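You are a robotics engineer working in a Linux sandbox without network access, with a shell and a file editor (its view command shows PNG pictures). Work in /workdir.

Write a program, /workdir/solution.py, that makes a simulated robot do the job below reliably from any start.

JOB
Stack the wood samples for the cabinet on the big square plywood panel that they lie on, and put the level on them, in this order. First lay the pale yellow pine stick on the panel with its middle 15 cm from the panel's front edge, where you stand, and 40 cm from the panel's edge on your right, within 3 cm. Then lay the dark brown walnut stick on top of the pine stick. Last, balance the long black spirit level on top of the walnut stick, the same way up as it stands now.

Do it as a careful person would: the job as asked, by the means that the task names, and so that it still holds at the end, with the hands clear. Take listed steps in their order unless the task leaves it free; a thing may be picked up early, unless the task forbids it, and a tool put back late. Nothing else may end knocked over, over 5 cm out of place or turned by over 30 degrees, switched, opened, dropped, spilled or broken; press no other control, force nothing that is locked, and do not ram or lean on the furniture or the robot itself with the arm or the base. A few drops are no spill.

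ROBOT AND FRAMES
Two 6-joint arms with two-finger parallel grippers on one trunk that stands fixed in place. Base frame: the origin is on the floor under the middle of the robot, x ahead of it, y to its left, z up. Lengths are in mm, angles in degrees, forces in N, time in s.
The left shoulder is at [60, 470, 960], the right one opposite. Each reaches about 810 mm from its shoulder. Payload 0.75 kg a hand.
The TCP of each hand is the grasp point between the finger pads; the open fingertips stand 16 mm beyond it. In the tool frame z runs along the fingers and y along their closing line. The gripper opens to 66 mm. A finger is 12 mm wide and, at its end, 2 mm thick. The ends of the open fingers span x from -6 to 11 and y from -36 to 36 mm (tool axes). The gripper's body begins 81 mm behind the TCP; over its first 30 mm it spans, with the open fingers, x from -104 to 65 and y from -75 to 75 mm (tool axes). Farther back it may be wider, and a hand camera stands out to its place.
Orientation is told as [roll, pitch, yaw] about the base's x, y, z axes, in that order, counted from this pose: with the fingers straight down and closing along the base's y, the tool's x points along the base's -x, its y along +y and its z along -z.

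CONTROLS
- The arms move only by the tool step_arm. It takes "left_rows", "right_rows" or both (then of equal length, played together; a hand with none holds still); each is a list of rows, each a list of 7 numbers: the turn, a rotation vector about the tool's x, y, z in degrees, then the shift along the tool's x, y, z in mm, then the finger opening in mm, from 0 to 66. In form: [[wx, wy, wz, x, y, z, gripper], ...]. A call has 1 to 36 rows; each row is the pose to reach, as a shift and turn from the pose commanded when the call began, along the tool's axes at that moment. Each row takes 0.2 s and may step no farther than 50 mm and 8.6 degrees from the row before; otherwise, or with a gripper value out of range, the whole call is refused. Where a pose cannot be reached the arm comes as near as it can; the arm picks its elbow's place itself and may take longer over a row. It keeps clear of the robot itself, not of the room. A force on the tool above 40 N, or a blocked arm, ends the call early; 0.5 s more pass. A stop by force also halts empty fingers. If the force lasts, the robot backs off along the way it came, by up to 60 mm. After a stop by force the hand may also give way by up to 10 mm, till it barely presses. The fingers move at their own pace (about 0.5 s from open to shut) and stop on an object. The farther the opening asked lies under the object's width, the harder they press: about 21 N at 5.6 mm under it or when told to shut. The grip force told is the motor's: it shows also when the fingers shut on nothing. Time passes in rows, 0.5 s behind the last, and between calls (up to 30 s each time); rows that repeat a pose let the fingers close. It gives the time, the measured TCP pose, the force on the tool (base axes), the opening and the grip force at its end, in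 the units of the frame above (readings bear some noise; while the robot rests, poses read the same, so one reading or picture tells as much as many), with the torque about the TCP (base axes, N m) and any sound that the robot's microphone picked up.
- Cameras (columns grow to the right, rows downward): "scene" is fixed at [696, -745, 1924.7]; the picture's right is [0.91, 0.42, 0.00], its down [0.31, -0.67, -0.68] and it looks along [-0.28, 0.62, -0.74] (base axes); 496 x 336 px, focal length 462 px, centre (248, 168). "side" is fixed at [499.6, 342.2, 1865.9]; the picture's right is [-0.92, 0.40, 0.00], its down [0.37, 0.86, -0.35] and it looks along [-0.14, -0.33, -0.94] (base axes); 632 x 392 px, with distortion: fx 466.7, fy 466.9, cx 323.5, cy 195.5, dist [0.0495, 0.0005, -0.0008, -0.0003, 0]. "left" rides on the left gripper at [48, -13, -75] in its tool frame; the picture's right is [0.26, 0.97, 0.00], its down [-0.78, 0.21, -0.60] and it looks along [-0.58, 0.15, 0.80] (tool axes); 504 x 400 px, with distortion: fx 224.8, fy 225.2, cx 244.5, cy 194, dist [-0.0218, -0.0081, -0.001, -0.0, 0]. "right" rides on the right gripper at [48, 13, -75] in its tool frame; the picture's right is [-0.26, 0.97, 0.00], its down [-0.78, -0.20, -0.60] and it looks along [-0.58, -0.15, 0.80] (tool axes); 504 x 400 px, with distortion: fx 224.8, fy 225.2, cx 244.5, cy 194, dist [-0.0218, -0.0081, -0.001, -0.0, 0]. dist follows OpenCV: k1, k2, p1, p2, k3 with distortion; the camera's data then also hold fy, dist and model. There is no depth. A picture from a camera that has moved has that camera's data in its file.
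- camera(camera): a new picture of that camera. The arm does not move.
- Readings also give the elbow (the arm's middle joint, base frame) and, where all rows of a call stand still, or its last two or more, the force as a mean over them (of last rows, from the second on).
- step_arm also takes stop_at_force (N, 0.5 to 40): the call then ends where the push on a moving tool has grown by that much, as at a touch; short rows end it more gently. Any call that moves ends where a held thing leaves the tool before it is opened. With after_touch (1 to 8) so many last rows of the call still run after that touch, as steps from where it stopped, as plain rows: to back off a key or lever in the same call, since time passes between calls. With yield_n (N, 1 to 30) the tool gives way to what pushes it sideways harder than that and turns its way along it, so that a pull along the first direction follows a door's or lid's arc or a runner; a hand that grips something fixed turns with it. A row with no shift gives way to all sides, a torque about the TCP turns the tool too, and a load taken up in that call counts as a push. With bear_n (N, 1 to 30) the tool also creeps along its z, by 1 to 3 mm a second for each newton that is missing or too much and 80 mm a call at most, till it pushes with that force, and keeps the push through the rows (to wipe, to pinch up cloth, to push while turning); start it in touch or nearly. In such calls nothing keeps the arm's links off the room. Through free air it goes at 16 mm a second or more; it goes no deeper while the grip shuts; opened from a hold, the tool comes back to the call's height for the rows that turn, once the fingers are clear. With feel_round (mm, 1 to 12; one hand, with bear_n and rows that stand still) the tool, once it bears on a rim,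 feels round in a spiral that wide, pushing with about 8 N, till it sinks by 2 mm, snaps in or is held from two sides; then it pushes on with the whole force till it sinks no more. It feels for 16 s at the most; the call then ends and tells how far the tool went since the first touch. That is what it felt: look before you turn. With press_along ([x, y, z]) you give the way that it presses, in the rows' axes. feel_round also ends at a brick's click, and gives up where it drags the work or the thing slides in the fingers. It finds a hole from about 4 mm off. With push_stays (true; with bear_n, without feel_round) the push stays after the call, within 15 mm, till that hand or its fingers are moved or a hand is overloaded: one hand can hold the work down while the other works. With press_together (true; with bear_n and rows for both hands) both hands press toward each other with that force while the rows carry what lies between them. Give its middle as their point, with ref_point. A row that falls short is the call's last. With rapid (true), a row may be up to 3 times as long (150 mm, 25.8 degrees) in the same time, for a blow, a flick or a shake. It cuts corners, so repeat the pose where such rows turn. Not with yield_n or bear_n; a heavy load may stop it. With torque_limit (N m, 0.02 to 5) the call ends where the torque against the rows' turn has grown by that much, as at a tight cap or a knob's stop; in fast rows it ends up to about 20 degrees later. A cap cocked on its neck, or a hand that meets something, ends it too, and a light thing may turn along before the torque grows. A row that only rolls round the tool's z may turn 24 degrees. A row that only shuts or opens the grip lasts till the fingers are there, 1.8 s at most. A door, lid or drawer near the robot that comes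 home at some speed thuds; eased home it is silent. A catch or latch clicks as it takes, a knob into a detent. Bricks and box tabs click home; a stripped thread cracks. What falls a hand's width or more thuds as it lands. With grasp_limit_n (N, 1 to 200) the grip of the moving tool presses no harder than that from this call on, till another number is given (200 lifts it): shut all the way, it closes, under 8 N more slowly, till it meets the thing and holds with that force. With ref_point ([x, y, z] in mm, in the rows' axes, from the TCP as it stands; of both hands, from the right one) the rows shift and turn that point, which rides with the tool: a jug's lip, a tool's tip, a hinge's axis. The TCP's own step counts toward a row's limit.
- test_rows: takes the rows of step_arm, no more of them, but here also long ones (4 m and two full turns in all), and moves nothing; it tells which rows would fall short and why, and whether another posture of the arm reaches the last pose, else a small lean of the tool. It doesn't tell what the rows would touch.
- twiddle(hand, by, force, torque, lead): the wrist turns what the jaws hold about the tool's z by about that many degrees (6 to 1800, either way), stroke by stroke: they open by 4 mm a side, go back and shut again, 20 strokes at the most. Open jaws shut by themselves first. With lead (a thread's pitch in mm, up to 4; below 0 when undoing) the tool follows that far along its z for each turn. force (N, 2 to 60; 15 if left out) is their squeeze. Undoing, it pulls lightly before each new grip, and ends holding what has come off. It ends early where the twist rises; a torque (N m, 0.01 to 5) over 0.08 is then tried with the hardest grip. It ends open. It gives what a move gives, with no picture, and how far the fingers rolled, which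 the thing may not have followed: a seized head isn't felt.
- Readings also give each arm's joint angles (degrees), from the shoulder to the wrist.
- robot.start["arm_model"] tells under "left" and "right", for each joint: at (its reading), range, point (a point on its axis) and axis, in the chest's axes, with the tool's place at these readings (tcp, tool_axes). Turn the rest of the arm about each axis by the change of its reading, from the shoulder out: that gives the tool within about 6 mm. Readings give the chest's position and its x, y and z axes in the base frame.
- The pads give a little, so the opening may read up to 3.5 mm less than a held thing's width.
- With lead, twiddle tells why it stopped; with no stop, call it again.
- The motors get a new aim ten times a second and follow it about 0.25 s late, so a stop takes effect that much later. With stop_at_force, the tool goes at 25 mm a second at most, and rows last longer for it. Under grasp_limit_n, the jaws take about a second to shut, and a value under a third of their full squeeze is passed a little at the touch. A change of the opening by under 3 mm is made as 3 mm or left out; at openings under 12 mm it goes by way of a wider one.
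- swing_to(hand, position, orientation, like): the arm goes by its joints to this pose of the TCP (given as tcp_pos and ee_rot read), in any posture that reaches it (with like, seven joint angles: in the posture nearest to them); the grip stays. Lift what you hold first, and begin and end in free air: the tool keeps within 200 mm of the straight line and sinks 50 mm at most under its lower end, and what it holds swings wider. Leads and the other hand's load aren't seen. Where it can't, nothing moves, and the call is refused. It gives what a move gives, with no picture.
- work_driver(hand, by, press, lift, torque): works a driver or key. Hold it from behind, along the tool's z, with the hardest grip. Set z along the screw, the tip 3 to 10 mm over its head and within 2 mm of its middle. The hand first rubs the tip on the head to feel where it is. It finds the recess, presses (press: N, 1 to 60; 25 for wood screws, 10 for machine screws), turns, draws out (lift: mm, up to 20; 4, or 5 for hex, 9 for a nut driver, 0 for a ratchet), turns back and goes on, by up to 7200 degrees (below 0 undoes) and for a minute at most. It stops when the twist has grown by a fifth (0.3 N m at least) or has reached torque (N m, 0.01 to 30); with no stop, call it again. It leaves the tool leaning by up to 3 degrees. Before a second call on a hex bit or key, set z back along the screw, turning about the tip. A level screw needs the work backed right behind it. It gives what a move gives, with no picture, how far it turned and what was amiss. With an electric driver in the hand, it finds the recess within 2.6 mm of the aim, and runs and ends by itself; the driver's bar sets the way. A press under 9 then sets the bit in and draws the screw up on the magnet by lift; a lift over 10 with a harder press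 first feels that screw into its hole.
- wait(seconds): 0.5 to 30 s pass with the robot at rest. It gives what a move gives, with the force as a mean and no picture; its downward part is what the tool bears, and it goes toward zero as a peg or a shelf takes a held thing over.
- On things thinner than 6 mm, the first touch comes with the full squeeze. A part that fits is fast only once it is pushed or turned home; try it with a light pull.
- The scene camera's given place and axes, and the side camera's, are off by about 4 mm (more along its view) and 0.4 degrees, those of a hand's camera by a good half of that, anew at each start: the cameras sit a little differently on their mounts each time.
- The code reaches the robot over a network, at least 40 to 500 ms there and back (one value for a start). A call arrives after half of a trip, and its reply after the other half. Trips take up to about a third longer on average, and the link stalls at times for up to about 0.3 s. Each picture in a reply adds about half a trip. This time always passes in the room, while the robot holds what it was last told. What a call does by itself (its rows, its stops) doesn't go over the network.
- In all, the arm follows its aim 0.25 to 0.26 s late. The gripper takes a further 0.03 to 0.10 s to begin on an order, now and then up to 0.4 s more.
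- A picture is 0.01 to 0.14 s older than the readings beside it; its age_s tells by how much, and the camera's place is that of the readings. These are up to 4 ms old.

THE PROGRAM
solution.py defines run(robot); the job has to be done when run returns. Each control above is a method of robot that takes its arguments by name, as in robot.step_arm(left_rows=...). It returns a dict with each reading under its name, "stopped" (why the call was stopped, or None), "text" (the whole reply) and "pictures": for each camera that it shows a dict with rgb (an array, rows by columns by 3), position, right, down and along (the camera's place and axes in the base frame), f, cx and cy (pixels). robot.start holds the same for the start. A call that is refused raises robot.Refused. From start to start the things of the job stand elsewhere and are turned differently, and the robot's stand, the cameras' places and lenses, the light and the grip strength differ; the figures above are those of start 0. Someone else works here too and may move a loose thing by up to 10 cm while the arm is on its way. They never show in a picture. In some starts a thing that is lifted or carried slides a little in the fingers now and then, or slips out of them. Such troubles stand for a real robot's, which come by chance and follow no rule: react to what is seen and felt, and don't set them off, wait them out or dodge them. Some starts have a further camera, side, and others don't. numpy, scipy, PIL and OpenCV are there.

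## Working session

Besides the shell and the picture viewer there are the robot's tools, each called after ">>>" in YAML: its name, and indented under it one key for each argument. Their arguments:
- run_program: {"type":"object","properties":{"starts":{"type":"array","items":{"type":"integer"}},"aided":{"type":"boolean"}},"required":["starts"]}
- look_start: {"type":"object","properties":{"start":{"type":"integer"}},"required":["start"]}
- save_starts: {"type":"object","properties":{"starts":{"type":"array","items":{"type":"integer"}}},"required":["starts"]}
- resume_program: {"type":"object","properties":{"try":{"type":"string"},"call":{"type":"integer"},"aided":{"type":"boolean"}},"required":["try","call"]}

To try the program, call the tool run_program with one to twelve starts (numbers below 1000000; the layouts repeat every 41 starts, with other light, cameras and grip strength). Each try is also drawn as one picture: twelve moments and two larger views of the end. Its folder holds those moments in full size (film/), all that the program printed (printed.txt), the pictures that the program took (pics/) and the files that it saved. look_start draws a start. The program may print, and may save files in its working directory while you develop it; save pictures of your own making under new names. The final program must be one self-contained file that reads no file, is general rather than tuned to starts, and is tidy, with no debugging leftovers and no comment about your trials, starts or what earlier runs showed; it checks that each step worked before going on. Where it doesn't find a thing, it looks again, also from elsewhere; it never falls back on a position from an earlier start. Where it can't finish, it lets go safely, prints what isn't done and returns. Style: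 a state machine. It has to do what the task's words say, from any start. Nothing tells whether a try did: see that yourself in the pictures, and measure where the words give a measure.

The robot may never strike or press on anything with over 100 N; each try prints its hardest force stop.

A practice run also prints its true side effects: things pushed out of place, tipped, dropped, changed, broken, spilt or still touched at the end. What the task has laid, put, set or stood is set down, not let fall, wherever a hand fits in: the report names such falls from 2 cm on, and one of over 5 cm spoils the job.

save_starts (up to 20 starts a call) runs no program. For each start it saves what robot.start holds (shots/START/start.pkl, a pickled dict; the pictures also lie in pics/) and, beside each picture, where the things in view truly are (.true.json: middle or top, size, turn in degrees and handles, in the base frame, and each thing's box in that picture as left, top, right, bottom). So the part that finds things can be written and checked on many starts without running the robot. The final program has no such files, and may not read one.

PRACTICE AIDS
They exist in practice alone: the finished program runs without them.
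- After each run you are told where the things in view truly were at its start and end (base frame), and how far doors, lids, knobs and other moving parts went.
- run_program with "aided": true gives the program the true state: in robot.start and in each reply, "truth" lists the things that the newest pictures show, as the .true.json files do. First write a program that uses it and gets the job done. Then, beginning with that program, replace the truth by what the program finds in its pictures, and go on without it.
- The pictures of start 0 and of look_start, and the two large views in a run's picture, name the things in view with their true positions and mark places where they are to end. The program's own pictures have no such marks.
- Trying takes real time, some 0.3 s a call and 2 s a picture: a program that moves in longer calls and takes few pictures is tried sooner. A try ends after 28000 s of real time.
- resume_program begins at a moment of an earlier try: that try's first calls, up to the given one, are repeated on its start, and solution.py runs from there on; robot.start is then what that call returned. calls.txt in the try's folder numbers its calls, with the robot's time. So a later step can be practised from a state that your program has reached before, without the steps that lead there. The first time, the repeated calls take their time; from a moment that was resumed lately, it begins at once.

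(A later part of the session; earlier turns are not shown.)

```bash
cd /workdir && cat src/c_arm.py src/d_world.py
```

```text
# ---------------------------------------------------------------- arms

SAFE_SPAN = 585.0  # from the shoulder to the wrist; the arm is straight at about 605
STRETCHED = 550.0  # span from which the joints' friction can read as a force that stops the arm


def tool_axes(heading, pitch=0.0):
    """Fingers down, leaning by pitch toward the heading."""
    return Rotation.from_euler("ZY", [heading, -pitch], degrees=True).as_matrix() @ FINGERS_DOWN


def heading_of(tool):
    return np.degrees(np.arctan2(-tool[..., 0, 1], tool[..., 1, 1]))


@functools.lru_cache(maxsize=None)
def gripper_points(opening):
    """Points all over the fingers and just under the gripper's body, in tool axes."""
    points = []
    for side in (-1, 1):
        tip, root, top = finger_corners(side, opening).reshape(3, 8, 3)[:, ::2]
        points += [tip + share * (root - tip) for share in (0, 0.15, 0.3, 0.5, 0.75, 1)] + [top]
    for xs, ys, zs in (((-50, -20, 10, 40), np.linspace(-75, 75, 7), (-73,)),
                       ((-104, -77, 65), (-40, -13, 13, 40), (-73,)), ((-50, -5, 40), (-75, 75), (-100, -130))):
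        points.append(list(itertools.product(xs, ys, zs)))
    return np.vstack(points)


class Arm:
    """One arm: its readings, how far the tool truly lies from them, and what it holds."""

    def __init__(self, hand, start):
        self.hand = hand
        model = start["arm_model"][hand]
        joints = np.array(model["point"])
        self.shoulder = joints[1] + start["chest position"]
        self.upper = np.linalg.norm(joints[3] - joints[1])
        self.fore = np.linalg.norm(joints[5] - joints[3])
        self.tool_length = np.linalg.norm(model["tcp"] - joints[5])
        self.outward = np.sign(self.shoulder[1])
        self.parked = make_pose((*self.shoulder[:2] + (160, 130 * self.outward), PANEL_TOP + 220), tool_axes(0))
        self.error = np.zeros(6)
        self.doubt = np.linalg.inv(spread(9.0, 2.5))
        self.opening = FULL_OPENING
        self.held = None
        self.in_tool = None
        self.read(start)
        self.checked_at = self.reading
        self.camera_in_tool = inverse(self.reading) @ camera_pose(start["pictures"][hand])

    def read(self, reply):
        angles = Rotation.from_euler("xyz", reply[self.hand + "_ee_rot"], degrees=True)
        self.reading = make_pose(reply[self.hand + "_tcp_pos"], angles.as_matrix() @ FINGERS_DOWN)
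        self.width = reply[self.hand + "_width"]
        self.lift_force = reply[self.hand + "_ft_force"][2]
        self.elbow = np.array(reply[self.hand + "_elbow"])
        if self.held:
            self.held.pose = self.tool @ self.in_tool

    @property
    def tool(self):
        return nudged(self.reading, self.error)

    def reading_for(self, tool):
        """The reading at which the tool truly has this pose, as far as the arm reaches.

        High over the things the exact place does not matter, so the arm stays more bent there.
        """
        reading = make_pose(tool[:3, 3] - self.error[:3], turn(-self.error[3:]) @ tool[:3, :3])
        return self.pulled_in(reading, SAFE_SPAN + 7 - 12 * ramp(tool[2, 3] - PANEL_TOP, 135, 155))

    @property
    def stretched(self):
        return np.linalg.norm(self.wrist(self.reading) - self.shoulder) > STRETCHED

    def grips(self, thing):
        return -5 < self.width - thing.size[1] < 7

    def take_up(self, thing):
        """The fingers have shut on a thing, which has squared it up between their pads."""
        in_tool = inverse(self.tool) @ thing.pose
        across = in_tool[:3, 1]
        square = Rotation.align_vectors([(0, np.sign(across[1]), 0)], [across])[0].as_matrix()
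        grasp_point = carry(inverse(in_tool), np.zeros(3)) * (1, 0, 1)
        self.in_tool = make_pose(np.zeros(3), square @ in_tool[:3, :3]) @ make_pose(-grasp_point)
        self.held = thing
        thing.pose = self.tool @ self.in_tool

    def prior(self):
        """What is known of the tool's true pose; the error drifts as the posture changes."""
        moved = change_between(self.checked_at, self.reading)
        change = min(1.0, np.linalg.norm(moved[:3]) / 250 + np.linalg.norm(moved[3:]) / 120)
        return self.tool, np.linalg.inv(self.doubt + np.linalg.inv(spread(1 + 4 * change, 0.2 + 0.9 * change)))

    def wrist(self, tools):
        return tools[..., :3, 3] - self.tool_length * tools[..., :3, 2]

    def twist(self, tools):
        """Heading of the tool, counted from the direction in which the arm points."""
        out = self.wrist(tools) - self.shoulder
        return wrap(heading_of(tools) - np.degrees(np.arctan2(out[..., 1], out[..., 0])))

    def slack(self, tools):
        """By how much poses lie within reach and within the joints' ranges (mm; below 0: beyond)."""
        out = self.wrist(tools) - self.shoulder
        span, flat = np.linalg.norm(out, axis=-1), np.linalg.norm(out[..., :2], axis=-1)
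        cosine = (span ** 2 + self.fore ** 2 - self.upper ** 2) / (2 * span * self.fore)
        slope = np.arctan2(out[..., 2], flat) - np.arccos(np.clip(cosine, -1, 1))
        fingers = tools[..., :3, 2]
        level = (out[..., :2] * fingers[..., :2]).sum(-1) / flat
        bend = np.degrees(np.arccos(np.clip(np.cos(slope) * level + np.sin(slope) * fingers[..., 2], -1, 1)))
        return np.min([SAFE_SPAN - span, flat - 130, 3 * (124 - bend), 3 * (bend - 20),
                       3 * (140 - np.abs(self.twist(tools)))], 0)

    def pulled_in(self, tools, span=SAFE_SPAN):
        """The poses, drawn level toward the shoulder where the wrist would lie beyond this span."""
        out = self.wrist(tools) - self.shoulder
        flat = np.linalg.norm(out[..., :2], axis=-1, keepdims=True)
        allowed = np.sqrt(np.maximum(span ** 2 - out[..., 2:] ** 2, 0))
        tools = tools.copy()
        tools[..., :2, 3] -= out[..., :2] * np.maximum(1 - allowed / flat, 0)
        return tools

    def between(self, start, end, step, angle):
        """Poses from start (left out) to end, turning the way round that the wrist allows."""
        swing = wrap(heading_of(end) - heading_of(start))
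        swing += 360 * np.round((self.twist(end) - self.twist(start) - swing) / 360)
        rest = turn_of((turn(swing * UP) @ start[:3, :3]).T @ end[:3, :3])
        shift = end[:3, 3] - start[:3, 3]
        count = int(np.ceil(max(np.linalg.norm(shift) / step, (abs(swing) + np.linalg.norm(rest)) / angle, 1)))
        shares = np.arange(1, count + 1)[:, None] / count
        poses = np.tile(np.eye(4), (count, 1, 1))
        poses[:, :3, 3] = start[:3, 3] + shares * shift
        poses[:, :3, :3] = turn(shares * swing * UP) @ start[:3, :3] @ turn(shares * rest)
        return poses

    def hulls(self, with_links):
        """Convex pieces that together enclose the arm."""
        pieces = [carry(self.tool, finger_corners(side, self.width)) for side in (-1, 1)]
        if with_links:
            pieces += [carry(self.tool, box_corners(low, high)) for low, high in (
                ((-50, -78, -130), (35, 78, -75)), ((-108, -35, -145), (65, 35, -70)),
                ((-35, -35, -230), (35, 35, -110)))]
            for a, b in ((self.shoulder, self.elbow), (self.elbow, self.wrist(self.tool))):
                pieces.append(np.vstack([box_corners(end - 38, end + 38) for end in (a, b)]))
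        return pieces


class Upset(Exception):
    """A step did not go as planned; the robot has to make itself safe and look again."""


class Body:
    """The robot: moves the arms to true poses and takes pictures."""

    def __init__(self, robot):
        self.robot = robot
        self.arms = {hand: Arm(hand, robot.start) for hand in HANDS}
        self.fixed_cameras = [name for name in robot.start["pictures"] if name not in HANDS]
        self.first_views = [View(name, robot.start["pictures"][name], np.eye(4)) for name in self.fixed_cameras]

    def play(self, arm, poses, rests=1):
        """Play true poses in one call; False if a stretched arm has stopped on force.

        The rows count from where the tool is, which makes up for what the soft joints left of the last call.
        """
        readings = [arm.reading] + [arm.reading_for(pose) for pose in [*poses] + [poses[-1]] * rests]
        steps = inverse(arm.reading) @ np.vstack([arm.between(a, b, 48, 8.4) for a, b in zip(readings, readings[1:])])
        rows = [[float(value) for value in (*turn_of(step[:3, :3]), *step[:3, 3], arm.opening)] for step in steps]
        try:
            reply = self.robot.step_arm(**{arm.hand + "_rows": rows})
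        except self.robot.Refused as refusal:
            raise Upset(f"a move of the {arm.hand} arm was refused: {refusal}") from None
        for each in self.arms.values():
            each.read(reply)
        if reply["stopped"] and not ("force" in reply["stopped"] and arm.stretched):
            raise Upset(f"the {arm.hand} arm stopped: {reply['stopped']}")
        if any("out of reach" in key for key in reply) and self.miss(arm, poses[-1]) > 25:
            raise Upset(f"the {arm.hand} arm could not reach where it was sent")
        return not reply["stopped"]

    def move(self, arm, target, step=25.0, angle=5.0, rests=1):
        """Go straight to a pose, and go on a few times if friction stops the arm on the way."""
        for _ in range(3):
            if all(self.play(arm, part, rests) for part in split(arm.between(arm.tool, target, step, angle), 12)):
                return
        raise Upset(f"the {arm.hand} arm kept stopping on force")

    def miss(self, arm, target):
        """How far the tool is from a pose; a degree counts as 2.5 mm."""
        left = change_between(arm.reading, arm.reading_for(target))
        return max(np.linalg.norm(left[:3]), 2.5 * np.linalg.norm(left[3:]))

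    def settle(self, arm, target, tolerance=2.5, tries=3):
        for _ in range(tries):
            if self.miss(arm, target) > tolerance:
                self.move(arm, target, 10.0, 3.0)

    def rise(self, arm, z, step=15.0):
        """Go straight up till the tool really is at this height."""
        target = at_height(arm.tool, z + 3)
        for _ in range(4):
            if arm.tool[2, 3] < z - 3:
                self.move(arm, target, step)

    def grip(self, arm, opening):
        arm.opening = opening
        self.move(arm, arm.tool, rests=3)

    def view(self, name):
        picture = self.robot.camera(camera=name)["pictures"][name]
        if name not in HANDS:
            return View(name, picture, np.eye(4))
        arm = self.arms[name]
        view = View(name, picture, arm.camera_in_tool)
        arm.reading = view.told
        return view


# ---------------------------------------------------------------- what is where

LOW_OBSTACLE, TALL_OBSTACLE = 45.0, 72.0
MAP_HEIGHTS = (2, 15, 45)
WELL_SEEN = 0.65  # share of an outline that a picture shows if the thing is there
VIAL_WORTH = 0.2  # what a vial in its place adds to that


def resting(pose, shift, angle):
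    """Prior for a thing that lies flat at a known height."""
    return pose, spread((shift, shift, 0.1), (0.05, 0.05, angle))


class World:
    """Keeps track of the things, the panel, and the errors of the cameras and arms."""

    def __init__(self, body):
        self.body = body
        self.things = {}
        self.panel = None
        self.corner_seen = False
        self.vial_hidden = False  # the level lies on its side, and no view tells which way
        self.mounts = {}
        self.whites = {}
        self.obstacles = np.zeros(GRID.shape[:2], np.float32)
        self.in_sight, self.ever_seen, self.ever_free = np.zeros((3, *GRID.shape[:2]), bool)
        self.taken = np.zeros((len(MAP_HEIGHTS), *GRID.shape[:2]), bool)
        self.first_views = [self.prepare(view) for view in body.first_views]

    @property
    def goal(self):
        return carry(self.panel.pose, np.array([*GOAL_ON_PANEL, 0.0]))

    @property
    def complete(self):
        return len(self.things) == len(ORDER) and bool(self.mounts) and not self.vial_hidden

    def everything(self):
        return [*self.things.values(), self.panel]

    def prepare(self, view):
        own = self.body.arms.get(view.name)
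        view.mount = own.tool if own else self.mounts.get(view.name, view.told)
        for arm in self.body.arms.values():
            for hull in arm.hulls(with_links=arm is not own):
                view.hide(hull, 3)
        view.classify(self.things.values(), self.whites.get(view.name, (150, 140, 130)))
        self.whites[view.name] = view.white
        return view

    def take(self, names):
        return [self.prepare(view) for view in [self.body.view(name) for name in names]]

    def camera_prior(self, view):
        if view.name in HANDS:
            return self.body.arms[view.name].prior()
        if view.name in self.mounts:
            return self.mounts[view.name], spread(0.05, 0.005)
        return view.told, spread((2, 2, 3), 0.35, view.told[:3, :3])

    def aim(self, view):
        arm = self.body.arms[view.name]
        aim_camera(view, [thing for thing in self.everything() if thing is not arm.held], arm.prior()[1])

    def adopt(self, view, covariances):
        arm = self.body.arms[view.name]
        arm.error = change_between(arm.reading, view.mount)
        arm.doubt, arm.checked_at = covariances[view.name], arm.reading

    def match(self, views, thing):
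        """How many outline points of a thing the views should show, and the share that they do."""
        due, found = sum((agreement(view, thing, self.everything()) for view in views), np.zeros(2))
        return due, found / max(due, 1.0)

    def covered(self, thing):
        return any(other.lies_on(thing) for other in self.things.values())

    def floats(self, thing):
        """Whether nothing bears the thing, though all that could is known."""
        lower = footprints([other for other in self.things.values() if other.top < thing.bottom + 5], 4)
        ground = PANEL_TOP + look_up(lower, carry(thing.pose, thing.underside())).max()
        return thing.bottom > ground + 5 and len(self.things) == len(ORDER)

    def vial_verdict(self, views, level):
        """-1 if a view misses the vial at its place, else 1 if one shows it there, else 0."""
        return min(filter(None, (vial_vote(view, level, self.everything()) for view in views)), default=0)

    def vial_side(self, views, level):
        """On which side of the toppled level its vial is, along its y; 0 if the views cannot tell."""
        return np.sign(self.vial_verdict(views, level) - self.vial_verdict(views, level.at(level.pose @ END_FOR_END)))

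    def credit(self, views, thing):
        """How well the views bear a thing out (0 to 1).  What lies under another shows little."""
        if self.floats(thing) or any(vacated(view, thing, self.everything()) > 10 for view in views):
            return 0.0
        due, share = self.match(views, thing)
        if thing.name == "level":
            share += VIAL_WORTH * self.vial_verdict(views, thing)
        return max(share, WELL_SEEN) if self.covered(thing) or due < 12 else share

    def refine(self, views):
        priors = {view.name: self.camera_prior(view) for view in views}
        priors |= {name: resting(thing.pose, *((2, 1) if self.covered(thing) else (10, 4)))
                   for name, thing in self.things.items()}
        priors["panel"] = resting(self.panel.pose, *((0.3, 0.05) if self.mounts else (20, 3)))
        covariances = fit(views, self.everything(), priors, (6, 6, 3, 3, 2.5))
        for thing in self.things.values():
            if thing.toppled and self.vial_side(views, thing) < 0:
                thing.pose = thing.pose @ END_FOR_END
        return covariances

    def places_for(self, views, name):
        """Where a thing may be: on the panel, on others or under one; upright or on its side."""
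        close = any(view.name in HANDS for view in views)
        length, width, height = SIZES[name]
        sizes, feet = [SIZES[name]], {PANEL_TOP}
        others = [thing for thing in self.things.values() if thing.name != name]
        stacked = PANEL_TOP + sum(SIZES[lower][2] for lower in ORDER[:ORDER.index(name)])
        if self.mounts:
            sizes += [(length, height, width)] * (name == "pine" or name == "level" and close)
            feet |= {round(foot) for foot in [stacked] + [other.top for other in others]}
        for size in sizes:
            for foot in feet:
                score, thing = search_thing(views, name, size, foot)
                if score > 0.4 and self.match(views, thing)[0] > 12:
                    yield thing
            for other, foot in itertools.product(others, {PANEL_TOP, stacked}):
                if abs(other.bottom - foot - size[2]) < 3:
                    yield Thing(name, np.array(size), at_height(other.pose, foot + size[2] / 2))

    def find(self, views, name):
        """Put the thing at the place that the views bear out best; forget it if they bear out none."""
        known = self.things
        found = [(self.credit(views, known[name]) + 0.1, known[name])] if name in known else []
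        for thing in list(self.places_for(views, name)):
            self.things = {key: other.at(other.pose) for key, other in known.items()} | {name: thing}
            self.refine(views)
            if name != "level" or not self.mounts or self.vial_verdict(views, thing) >= 0:
                found.append((self.credit(views, thing), thing))
        credit, thing = max(found, key=lambda entry: entry[0], default=(0.0, None))
        self.things = {key: other for key, other in (known | {name: thing}).items() if key != name or credit > 0.6}

    def survey(self, arm=None):
        """Find the panel and the things with the fixed cameras, and with this arm's camera."""
        views = self.take(self.body.fixed_cameras + ([arm.hand] if arm else []))
        if arm and self.panel:
            self.aim(views[-1])
        if not self.corner_seen:
            self.panel = search_panel(views)
        self.refine(views)
        for name in 2 * ORDER[::-1]:
            enough = WELL_SEEN + VIAL_WORTH * (name == "level")
            if name not in self.things or self.credit(views, self.things[name]) < enough:
                self.find(views, name)
        covariances = self.refine(views)
        self.corner_seen = self.corner_seen or self.shows_corner(views)
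        self.vial_hidden = any(thing.toppled and not self.vial_side(views, thing) for thing in self.things.values())
        overlooking = all(view.camera[2, 3] > PANEL_TOP + 320 for view in views)
        if len(self.things) == len(ORDER) and overlooking:
            if self.first_views:  # before the arms were parked, they hid other parts of the panel
                for first, view in zip(self.first_views, views):
                    first.mount = view.mount
                self.note_ground(self.first_views)
                self.first_views = []
            self.note_ground(views)
            self.map_obstacles()
            if self.corner_seen and len(views) > 1:
                self.mounts |= {view.name: view.mount for view in views if view.name not in HANDS}
        if arm:
            self.adopt(views[-1], covariances)

    def shows_corner(self, views):
        """Whether the views show enough of both the panel's front edge and its right edge."""
        counts = np.zeros(2)
        for view in views:
            points, pixels, normals, _ = outline(view, self.panel, self.everything())
            on_panel = carry(inverse(self.panel.pose), points[on_edge(view, "panel", pixels, normals)])
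            counts += np.sum(on_panel[:, :2] > 1, 0)
        return counts[0] >= 4 and counts[1] >= 12

    def note_ground(self, views):
        """Note the places that no view shows bare, at several heights.  What is hidden stays as last seen."""
        for view in views:
            for thing in self.things.values():
                view.hide(thing.corners(), 2)
            view.fill_patches()
        bare = np.array([plan_view(views, "panel", (PANEL_TOP + height,), np.max) for height in MAP_HEIGHTS])
        free = np.logical_or.accumulate(bare > 0.4)
        self.taken = np.where(np.logical_or.accumulate(bare >= 0), ~free, self.taken)
        self.in_sight = (bare[0] >= 0) | (footprints(self.things.values(), 60) > 0)
        self.ever_seen |= self.in_sight
        self.ever_free |= free[1]

    def map_obstacles(self):
        """Map how high whatever else stands on the panel.  Anything may stand where no camera has looked."""
        on_panel = carry(inverse(self.panel.pose), np.dstack([GRID, np.zeros(GRID.shape[:2])]))[..., :2]
        within = np.all((on_panel > 20) & (on_panel < PANEL_SIDE - 20), -1)
        shadows = self.ever_free & (footprints(self.things.values(), 65) > 0)
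        taken = self.taken & within & ~shadows & (footprints(self.things.values(), 12) == 0)
        low, tall = np.zeros((2, *GRID.shape[:2]), bool)
        for patch in patches(taken[1]):
            low |= patch
            if np.ptp(GRID[patch][:, 1]) > 250:  # boards lie across the panel, and may go on out of sight
                low |= on_panel[..., 0] > np.percentile(on_panel[patch, 0], 1)
        for patch in patches(within & ~self.ever_seen):
            tall |= patch
        tall |= low & taken[2]
        self.obstacles = np.maximum(LOW_OBSTACLE * low, TALL_OBSTACLE * tall).astype(np.float32)

    def follow_slide(self, view):
        """If the hand's camera shows the held thing lower in the fingers than it was, take that over."""
        arm = self.body.arms[view.name]
        expected = view.mount @ arm.in_tool
        found = []
        for guess in (0, 11, 22, 33):
            thing = arm.held.at(raised(expected, -guess))
            priors = {view.name: (view.mount, spread(0.01, 0.001)),
                      thing.name: (thing.pose, spread((3, 2, 7), (0.7, 3, 1), expected[:3, :3]))}
            fit([view], [thing], priors, (12, 6, 3, 2.5))
            due, shown = agreement(view, thing, [])
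            drop = expected[2, 3] - thing.middle[2]
            found.append((shown / max(due, 20) - abs(drop) / 200, drop, thing.pose))
        score, drop, pose = max(found, key=lambda entry: entry[0])
        arm.held.pose = pose if drop > 4 and score > 0.45 else expected
        arm.in_tool = inverse(view.mount) @ arm.held.pose

    def watch(self, arm):
        self.follow_slide(*self.take([arm.hand]))

    def look(self, arm, sought, fixed=True):
        """Find the arm's true pose among the things, and the pose of the thing that it seeks or holds.

        Returns the names of the things that are not where they were.
        """
        views = self.take([arm.hand] + (self.body.fixed_cameras if fixed else []))
        priors = {view.name: self.camera_prior(view) for view in views}
        priors |= {name: resting(thing.pose, 2, 0.7) for name, thing in self.things.items()}
        priors["panel"] = resting(self.panel.pose, 0.3, 0.05)
        self.aim(views[0])
        grips = []
        if arm.held:
            self.follow_slide(views[0])
            priors[sought.name] = (sought.pose, spread(100, 50))
            grips = [(arm.hand, sought.name, arm.in_tool, spread((3, 2, 3), (0.7, 1.5, 1), sought.pose[:3, :3]))]
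        covariances = fit(views, self.everything(), priors, grips=grips)
        moved = [name for name, thing in self.things.items()
                 if self.is_gone(views if thing is sought else views[1:], thing)]
        if not moved:
            self.adopt(views[0], covariances)
            if arm.held:
                arm.in_tool = inverse(arm.tool) @ sought.pose
        return moved

    def is_gone(self, views, thing):
        fixed = [view for view in views if view.name not in HANDS]
        due, share = self.match(views, thing)
        return ((due > 25 and share < 0.35 and not self.covered(thing))
                or any(vacated(view, thing, self.everything()) > 14 for view in fixed))
```

```bash
cd /workdir && cat src/e_plan.py
```

```text
# ---------------------------------------------------------------- planning

FINGERTIP_DROP = 19.0  # of the fingertips' lowest corner, under the grasp point
TIP_GAP = 6.0  # between the fingertips and the foot of what they hold
ROLLS = np.array([0, -14, 14, -28, 28, -41, 41])  # a rolled grasp reaches farther; only for dragging
CORNER_ROLL = 18.0  # of a grasp across the corners of the toppled level
TURN_UP = 80.0  # the toppled level falls onto its foot from 63 degrees on, but may lag in the fingers
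LIFT_COST, DRAG_COST = 1.0, 0.9
HEADROOM = 40.0  # under a carried thing
GOAL_TOLERANCE = 15.0
SPOTS = flat_pose(*np.meshgrid(np.arange(290, 700, 35), np.arange(-850, 700, 50), 0.0, np.arange(0, 360, 15),
                               indexing="ij")).reshape(-1, 2, 12, 4, 4)


def hover_height(thing):
    """How far over its grasp the tool has to be for the fingertips to clear the thing."""
    return thing.size[2] - TIP_GAP + 8


def grasp_height(thing, pitch):
    """Of the grasp point over the thing's middle: low, but the camera of a pitched hand has to clear the thing."""
    half = thing.size[2] / 2
    return max(FINGERTIP_DROP + TIP_GAP - half, half - (21 if pitch < 30 else 17))


def leaning(thing, roll):
    """Rolls a grasp so that the lower fingertip is at the thing's foot and both fingers have equal room."""
    _, width, height = thing.size
    cos, sin, side = np.cos(np.radians(roll)), np.sin(np.radians(abs(roll))), -np.sign(roll)
    room = (FULL_OPENING - width * cos - height * sin) / (1 + cos)
    tip = make_pose((0, side * FULL_OPENING / 2, TIP_GAP - height / 2))
    foot = make_pose((0, side * (width / 2 + room), -height / 2), turn([roll, 0, 0]))
    return foot @ inverse(tip) if roll else np.eye(4)


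def rolling_up(thing, side, count):
    """Poses of the toppled level, from where it lies, as it rolls up about one edge; side is that of the vial."""
    edge = make_pose(thing.size * (0, -side, -1) / 2)
    return np.array([edge @ make_pose(np.zeros(3), turn([side * angle, 0, 0])) @ inverse(edge)
                     for angle in np.linspace(0, TURN_UP, count)])


class Holds:
    """The ways to hold a thing: with which arm, how far from its middle, and how pitched."""

    def __init__(self, thing, arms):
        end = thing.size[0] / 2 - 30
        ways = [(shift, pitch, True) for shift in (0, -18, 18, -36) for pitch in (0, 12, 24, 34)]
        ways += [(shift, pitch, False) for shift in (-end, -0.5 * end - 15) for pitch in (0, 18, 34)]
        table = list(itertools.product(arms.values(), ways))
        self.hover = make_pose(UP * hover_height(thing))
        self.arms = [arm for arm, _ in table]
        self.tools = np.array([make_pose((shift, 0, grasp_height(thing, pitch)), tool_axes(0, pitch))
                               for _, (shift, pitch, _) in table])
        slender = thing.size[2] / thing.size[1]  # the fingers can only square up what is slender enough
        self.rolls = ROLLS[np.abs(ROLLS) <= (45 if slender > 1.5 else 15 if slender > 0.9 else 0)]
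        self.leans = np.array([leaning(thing, roll) for roll in self.rolls])
        self.for_righting = [index for index, (_, (_, pitch, lifts)) in enumerate(table) if pitch < 20 and lifts]
        self.lift_costs = np.array([LIFT_COST + abs(shift) / 200 + (pitch / 60) ** 2 if lifts else np.inf
                                    for _, (shift, pitch, lifts) in table])
        self.drag_costs = np.array([DRAG_COST + (pitch / 70) ** 2 for _, (_, pitch, _) in table])
        self.spots = SPOTS.copy()
        self.spots[..., 2, 3] = PANEL_TOP + thing.size[2] / 2
        self.spot_costs = self.reach_costs(self.spots, 12.0)

    def reach_costs(self, poses, margin=0.0):
        """What reaching each hold costs with the thing at each pose; holds come last."""
        slack = np.stack([arm.slack(poses @ (self.hover @ tool)) for arm, tool in zip(self.arms, self.tools)], -1)
        return np.where(slack > margin, 0.3 * ramp(slack, 50, 0) ** 2, np.inf)


@dataclass(eq=False)
class Move:
    """Take a thing from where it is to a target pose."""
    thing: Thing
    arm: Arm
    hold: np.ndarray  # the tool's pose in the thing's axes
    lean: np.ndarray  # rolls the hold while the thing is grasped
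    target: np.ndarray
    dragged: bool
    cost: float
    support: str = None  # the name of the thing that it is to lie on
    opening: float = FULL_OPENING
    release_opening: float = FULL_OPENING
    travel_z: float = 0.0  # of the thing's middle, while it is carried
    vial_side: int = 0  # along the thing's y, if this move stands the toppled level up

    def grasp(self, pose, above=0.0):
        return pose @ self.lean @ raised(self.hold, above)


class Surroundings:
    """What a thing and the hand that moves it must keep clear of."""

    def __init__(self, fixed, others, leeway=0.0):
        self.tight, self.roomy = (np.maximum(heights, footprints(others, max(margin, 3 + leeway)))
                                  for margin, heights in fixed)

    def clear(self, points, roomy=False, headroom=0.0):
        """Whether each set of points passes over everything that stands on the panel."""
        heights = look_up(self.roomy if roomy else self.tight, points)
        return np.all((heights == 0) | (points[..., 2] > PANEL_TOP + heights + headroom), -1)

    def opening_for(self, thing, tool):
        """How wide the fingers may open round the thing here, and what a tight place costs."""
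        rolled = abs(tool[2, 1]) > 0.1
        for room, roomy, cost in ((30, True, 0.0), (30, False, 0.4), (18, False, 1.0)):
            opening = FULL_OPENING if rolled else min(FULL_OPENING, thing.size[1] + room)
            if self.clear(carry(tool, gripper_points(opening)), roomy):
                return opening, cost
        return FULL_OPENING, np.inf


def layers_done(things, goal):
    """How many things, from the pine up, are known to lie as they should."""
    below = None
    for done, thing in enumerate(map(things.get, ORDER)):
        if not thing or thing.toppled:
            return done
        if below:
            along, across, _ = thing.offset_on(below)
            in_place = thing.lies_on(below) and abs(along) < 30 and abs(across) < 0.33 * below.size[1]
        else:
            in_place = np.linalg.norm(thing.middle[:2] - goal[:2]) < GOAL_TOLERANCE and thing.top < PANEL_TOP + 55
        if not in_place:
            return done
        below = thing
    return len(ORDER)


class Planner:
    """Searches for the cheapest sequence of moves that builds the stack.

    The stack may have any heading.  Things that are in the way, or that no hand can take straight to
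    the stack, are first lifted or dragged to another spot.
    """

    def __init__(self, world):
        self.world = world
        self.arms = world.body.arms
        self.holds = {}
        self.fixed = self.values = None
        self.leeway = 0.0  # extra room for the move in question
        self.moves_left = 0  # of the last plan

    def prepare(self):
        heights = self.world.obstacles.copy()
        for arm in self.arms.values():
            heights[np.linalg.norm(GRID - arm.shoulder[:2], axis=-1) < 120] = 500
        self.fixed = [(margin, cv2.dilate(heights, disc(cells))) for margin, cells in ((3.0, 3), (12.0, 7))]
        self.values = {}

    def holds_of(self, thing):
        key = (thing.name, *thing.size)
        if key not in self.holds:
            self.holds[key] = Holds(thing, self.arms)
        return self.holds[key]

    def shun(self, move):
        """Make the hold of a move that went wrong dearer, so that another is soon tried."""
        holds = self.holds_of(move.thing)
        same = np.isclose(holds.tools, move.hold).all((1, 2)) & [arm is move.arm for arm in holds.arms]
        holds.lift_costs += 0.15 * same
        holds.drag_costs += 0.15 * same

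    def surroundings(self, things, *left_out):
        others = [thing for name, thing in things.items() if name not in left_out]
        return Surroundings(self.fixed, others, self.leeway)

    def stack(self, things, done, yaw):
        """All things as they are to lie in the end."""
        stack = {name: things[name] for name in ORDER[:done]}
        below = things[ORDER[done - 1]] if done else None
        for name in ORDER[done:]:
            place = (*below.middle[:2], below.top) if below else self.world.goal
            below = stack[name] = things[name].at(raised(flat_pose(*place, yaw), things[name].size[2] / 2))
        return stack

    def on_panel(self, thing, poses):
        ends = carry(inverse(self.world.panel.pose) @ poses, np.array([[-0.3], [0.3]]) * thing.size * (1, 0, 0))
        return np.all((ends[..., :2] > 25) & (ends[..., :2] < PANEL_SIDE - 25), (-1, -2))

    def relayed_costs(self, thing, from_hold=np.inf, from_spot=np.inf):
        """What finishing with a thing costs at least if it may go by other spots: from each hold and each spot."""
        holds = self.holds_of(thing)
        reach = holds.spot_costs + np.where(self.on_panel(thing, holds.spots), 0, np.inf)[..., None]
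        via = np.inf
        for _ in range(3):
            spot = np.minimum((reach + np.minimum(from_hold, via)).min((1, 3)), from_spot)
            via = (reach + spot[:, None, :, None]).min((0, 1, 2)) + holds.drag_costs
        return via, spot

    def onward_costs(self, thing, target):
        """What it costs at least to bring a thing to a target: straight from each hold, or relayed."""
        key = (thing.name, *np.round(target[:3, 3]), round(yaw_of(target)))
        if key not in self.values:
            holds = self.holds_of(thing)
            direct = holds.lift_costs + holds.reach_costs(np.array([target, target @ END_FOR_END])).min(0)
            self.values[key] = direct, *self.relayed_costs(thing, from_hold=direct)
        return self.values[key]

    def source_costs(self, thing):
        """What each hold costs where the thing lies: by end, roll and hold."""
        holds = self.holds_of(thing)
        poses = np.array([thing.pose @ holds.leans, thing.pose @ END_FOR_END @ holds.leans])
        return holds.reach_costs(poses) + (holds.rolls[:, None] / 32) ** 2

    def estimates(self, things, done, yaw):
        """For each thing still to be stacked, a guess at its cost as it lies, and if it is moved first."""
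        stack = self.stack(things, done, yaw)
        guesses = {}
        for index, name in list(enumerate(ORDER))[done:]:
            direct, via, _ = self.onward_costs(things[name], stack[name].pose)
            source = self.source_costs(things[name])
            site = footprints([stack[other] for other in ORDER[done:index]], 10)
            in_way = look_up(site, carry(things[name].pose, things[name].underside())).any()
            moved = (source + via).min()
            guesses[name] = (moved if in_way else min(moved, (source[:, 0] + direct).min()), moved)
        return guesses

    def complete(self, move, around, at_target):
        """Check a move against what is in the way, and fill in its openings, height and cost."""
        thing, arm = move.thing, move.arm
        start, end = move.grasp(thing.pose), move.target @ move.hold
        move.opening, tight_start = around.opening_for(thing, start)
        move.release_opening, tight_end = at_target.opening_for(thing, end)
        move.cost += tight_start + tight_end
        if not np.isfinite(move.cost):
            return False
        if move.dragged:
            tools = arm.between(start, end, 10, 2)
            return (arm.slack(tools).min() > 0 and around.clear(carry(tools, gripper_points(thing.size[1]))).all()
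                    and around.clear(carry(tools @ inverse(move.hold), thing.underside())).all())
        body = np.vstack([carry(inverse(move.hold), thing.underside()), gripper_points(thing.size[1])])
        for rise in np.arange(0, 90, 15):
            move.travel_z = max(thing.middle[2], move.target[2, 3]) + HEADROOM + 2 + rise
            up, over = (at_height(pose, move.travel_z) @ move.hold for pose in (thing.pose, move.target))
            across = arm.pulled_in(arm.between(up, over, 20, 3))
            ends = arm.pulled_in(np.vstack([arm.between(start, up, 10, 3), arm.between(end, over, 10, 3)]))
            if (arm.slack(across).min() > -1 and around.clear(carry(across, body), True, HEADROOM).all()
                    and around.clear(carry(ends, body)).all()):
                move.cost += rise / 300
                return True
        return False

    def travel_cost(self, start, ends):
        turned = np.abs(wrap(yaw_of(ends) - yaw_of(start)))
        return np.linalg.norm(ends[..., :2, 3] - start[..., :2, 3], axis=-1) / 2500 + turned / 500

    def stacking(self, things, done, yaw):
        """The best move that lays the next thing on the stack, as a list of one or none."""
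        name = ORDER[done]
        thing, target = things[name], self.stack(things, done, yaw)[name].pose
        around, at_target = self.surroundings(things, name), self.surroundings(things, name, *ORDER[:done])
        if not at_target.clear(carry(target, thing.underside()), True, 12):
            return []
        holds = self.holds_of(thing)
        starts, ends = (np.array([pose, pose @ END_FOR_END]) for pose in (thing.pose, target))
        costs = (holds.reach_costs(starts)[:, None] + holds.reach_costs(ends, self.leeway) + holds.lift_costs
                 + self.travel_cost(starts[:, None], ends)[..., None])
        found = []
        for first, last, hold in zip(*np.unravel_index(np.argsort(costs, None), costs.shape)):
            if costs[first, last, hold] >= min([move.cost for move in found] + [np.inf]):
                break
            move = Move(thing.at(starts[first]), holds.arms[hold], holds.tools[hold], np.eye(4), ends[last], False,
                        costs[first, last, hold], ORDER[done - 1] if done else None)
            if self.complete(move, around, at_target):
                found.append(move)
        return sorted(found, key=lambda move: move.cost)[:1]

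    def clearing(self, things, done, yaw, name):
        """A few good moves that take a thing to a better spot for building the stack."""
        stack = self.stack(things, done, yaw)
        site = [stack[other] for other in ORDER[done:ORDER.index(name)]]
        return self.shifting(things, name, self.onward_costs(things[name], stack[name].pose)[2], site)

    def shifting(self, things, name, onward, site):
        """A few good moves that take a thing to a spot off the site, given what it costs to go on from each."""
        thing, holds = things[name], self.holds_of(things[name])
        around = self.surroundings(things, name)
        kept_free = Surroundings(self.fixed, [other for other in things.values() if other is not thing] + site)
        spots, onward = holds.spots[:, 0], onward.copy()
        near = np.isfinite(onward)
        onward[near] += (np.where(kept_free.clear(carry(spots[near], thing.underside(10)), True), 0, np.inf)
                         + 0.3 * ~kept_free.clear(carry(spots[near], thing.underside(32)), True)
                         + 0.8 * ~look_up(self.world.in_sight, carry(spots[near], thing.underside())).all(-1))
        usable = np.broadcast_to(np.isfinite(onward)[:, None], holds.spots.shape[:3])
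        spots, reach = holds.spots[usable], holds.spot_costs[usable]
        onward = np.broadcast_to(onward[:, None], usable.shape)[usable]
        starts = np.array([thing.pose, thing.pose @ END_FOR_END])
        travel = self.travel_cost(starts[:, None], spots)
        travel[travel < 0.012] = np.inf  # it lies there already
        source = self.source_costs(thing)
        for index in zip(*np.nonzero(np.isfinite(source))):
            tool = starts[index[0]] @ holds.leans[index[1]] @ holds.tools[index[2]]
            source[index] += np.where(np.isfinite(around.opening_for(thing, tool)[1]), 0, np.inf)
        moves = []
        for dragged in (True, False) if thing.bottom < PANEL_TOP + 5 else (False,):
            first = source.min(1) + holds.drag_costs if dragged else source[:, 0] + holds.lift_costs
            costs = first[:, None] + reach + travel[..., None]
            best = costs.argmin(2)
            totals = costs.min(2) + onward
            ends, places = np.unravel_index(np.argsort(totals, None)[:np.isfinite(totals).sum()], totals.shape)
            if dragged:
                smooth = self.slides(thing, starts[ends], spots[places], holds.tools[best[ends, places], 0, 3], around)
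                ends, places = ends[smooth], places[smooth]
            found = []
            for end, place in list(zip(ends, places))[:150]:
                if len(found) < 2 and all(self.travel_cost(move.target, spots[place]) > 0.08 for move in found):
                    hold = best[end, place]
                    lean = holds.leans[source[end, :, hold].argmin() if dragged else 0]
                    move = Move(thing.at(starts[end]), holds.arms[hold], holds.tools[hold], lean, spots[place],
                                dragged, costs[end, place, hold])
                    if self.complete(move, around, around):
                        found.append(move)
            moves += found
        return moves

    def slides(self, thing, starts, ends, shifts, around):
        """Which drags, each gripped at its shift from the middle, keep well clear and on the panel."""
        swing = wrap(yaw_of(ends) - yaw_of(starts))
        grips = [poses[:, :3, 3] + shifts[:, None] * poses[:, :3, 0] for poses in (starts, ends)]
        good = np.abs(swing) < 95
        for share in np.linspace(0.08, 0.92, 11):
            poses = flat_pose(*(grips[0] + share * (grips[1] - grips[0]))[good].T,
                              yaw_of(starts[good]) + share * swing[good])
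            poses[:, :3, 3] -= shifts[good, None] * poses[:, :3, 0]
            swept = carry(poses, thing.underside(6 * min(1.0, 3 * share)))
            good[good] = around.clear(swept, True) & self.on_panel(thing, poses)
        return good

    def rightings(self, level, poses, side, margin):
        """For each hold that can stand the toppled level up, the move and its cost at each of the poses."""
        holds, around = self.holds_of(level), self.surroundings(self.world.things, level.name)
        lean = raised(leaning(level, -side * CORNER_ROLL), -3)
        turns = rolling_up(level, side, 5)
        for hold in holds.for_righting:
            move = Move(level, holds.arms[hold], holds.tools[hold], lean, level.pose @ turns[-1], True, 0.0,
                        vial_side=side)
            path = [move.grasp(np.eye(4), hover_height(level)), *move.grasp(turns), move.grasp(turns[-1], 30)]
            tools = poses[..., None, :, :] @ np.array(path)
            slack = move.arm.slack(tools).min(-1)
            good = (slack > margin) & self.on_panel(level, poses)
            good[good] = (around.clear(carry(tools[good], gripper_points(FULL_OPENING)), margin > 0).all(-1)
                          & around.clear(carry(poses[good] @ turns[-1], level.underside(12)), margin > 0))
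            yield move, np.where(good, holds.lift_costs[hold] + ramp(slack, 50, 0) / 2, np.inf)

    def standing_up(self, level, margin):
        """The best move that stands the toppled level up where it lies, as a list of one or none."""
        moves = []
        for end, side in ((level, 1), (level.at(level.pose @ END_FOR_END), -1)):
            for move, costs in self.rightings(end, end.pose[None], side, margin):
                move.cost = costs[0]
                moves += [move] * bool(np.isfinite(move.cost) and level.bottom < PANEL_TOP + 5)
        return sorted(moves, key=lambda move: move.cost)[:1]

    def righting(self):
        """The fewest moves that stand the toppled level up, or None."""
        things, self.leeway = self.world.things, 0.0
        level = things["level"]
        left, right = (np.min([costs for _, costs in self.rightings(level, self.holds_of(level).spots, side, 15.0)], 0)
                       for side in (1, -1))
        onward = self.relayed_costs(level, from_spot=np.minimum(left, right[:, ::-1]).max(1))[1]
        ways = [([], level)]
        for _ in range(4):
            plans = [moves + [last] for moves, end in ways for last in self.standing_up(end, 10.0 if moves else 0.0)]
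            if plans:
                return min(plans, key=lambda moves: sum(move.cost for move in moves))
            ways = [(moves + [move], end.at(move.target @ inverse(move.thing.pose) @ end.pose))
                    for moves, end in ways[:16] for move in self.shifting(things | {"level": end}, "level", onward, [])]
        return None

    def search(self, leeway, patience):
        """The moves that finish the job, or None.  All but the first have this much room to spare."""
        things = dict(self.world.things)
        done = layers_done(things, self.world.goal)
        queue, serial = [], itertools.count()

        def offer(things, done, yaw, moves):
            spent = sum(move.cost for move in moves)
            guesses = self.estimates(things, done, yaw)
            ahead = sum(as_it_lies for as_it_lies, _ in guesses.values())
            if np.isfinite(ahead):
                extras = {name: moved - as_it_lies + 0.01 for name, (as_it_lies, moved) in guesses.items()}
                for name, extra in ({None: 0.0} | extras).items():
                    if np.isfinite(extra):
                        rank = spent + 1.3 * (ahead + extra)
                        heapq.heappush(queue, (rank, next(serial), things, done, yaw, moves, name))

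        if done:
            offer(things, done, yaw_of(things[ORDER[done - 1]].pose), [])
        for yaw in range(0, 180, 10):
            if not done or abs(wrap(yaw - yaw_of(things["pine"].pose), 180)) > 7:
                offer(things, 0, yaw, [])
        for _ in range(patience):
            if not queue:
                break
            *_, things, done, yaw, moves, name = heapq.heappop(queue)
            if done == len(ORDER):
                return moves
            thing = things[name or ORDER[done]]
            if any(other.lies_on(thing) for other in things.values()):
                continue
            self.leeway = leeway if moves else 0.0
            for move in self.clearing(things, done, yaw, name) if name else self.stacking(things, done, yaw):
                offer(things | {thing.name: thing.at(move.target)}, done + (name is None), yaw, moves + [move])
        return None

    def plan(self):
        """The moves that finish the job, or None.

        Things never land quite as planned, so a plan should leave room; it may use that room up
        where it would otherwise grow longer than the last plan.
        """
        self.prepare()
        if self.world.things["level"].toppled:
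            return self.righting()
        plans = []
        for leeway, patience in ((7.0, 500), (3.0, 500), (0.0, 2000)):
            plans += filter(None, [self.search(leeway, patience)])
            if plans and (len(plans[-1]) <= self.moves_left or not self.moves_left):
                break
        best = min(plans, key=len, default=None)
        self.moves_left = len(best) - 1 if best else 0
        return best
```

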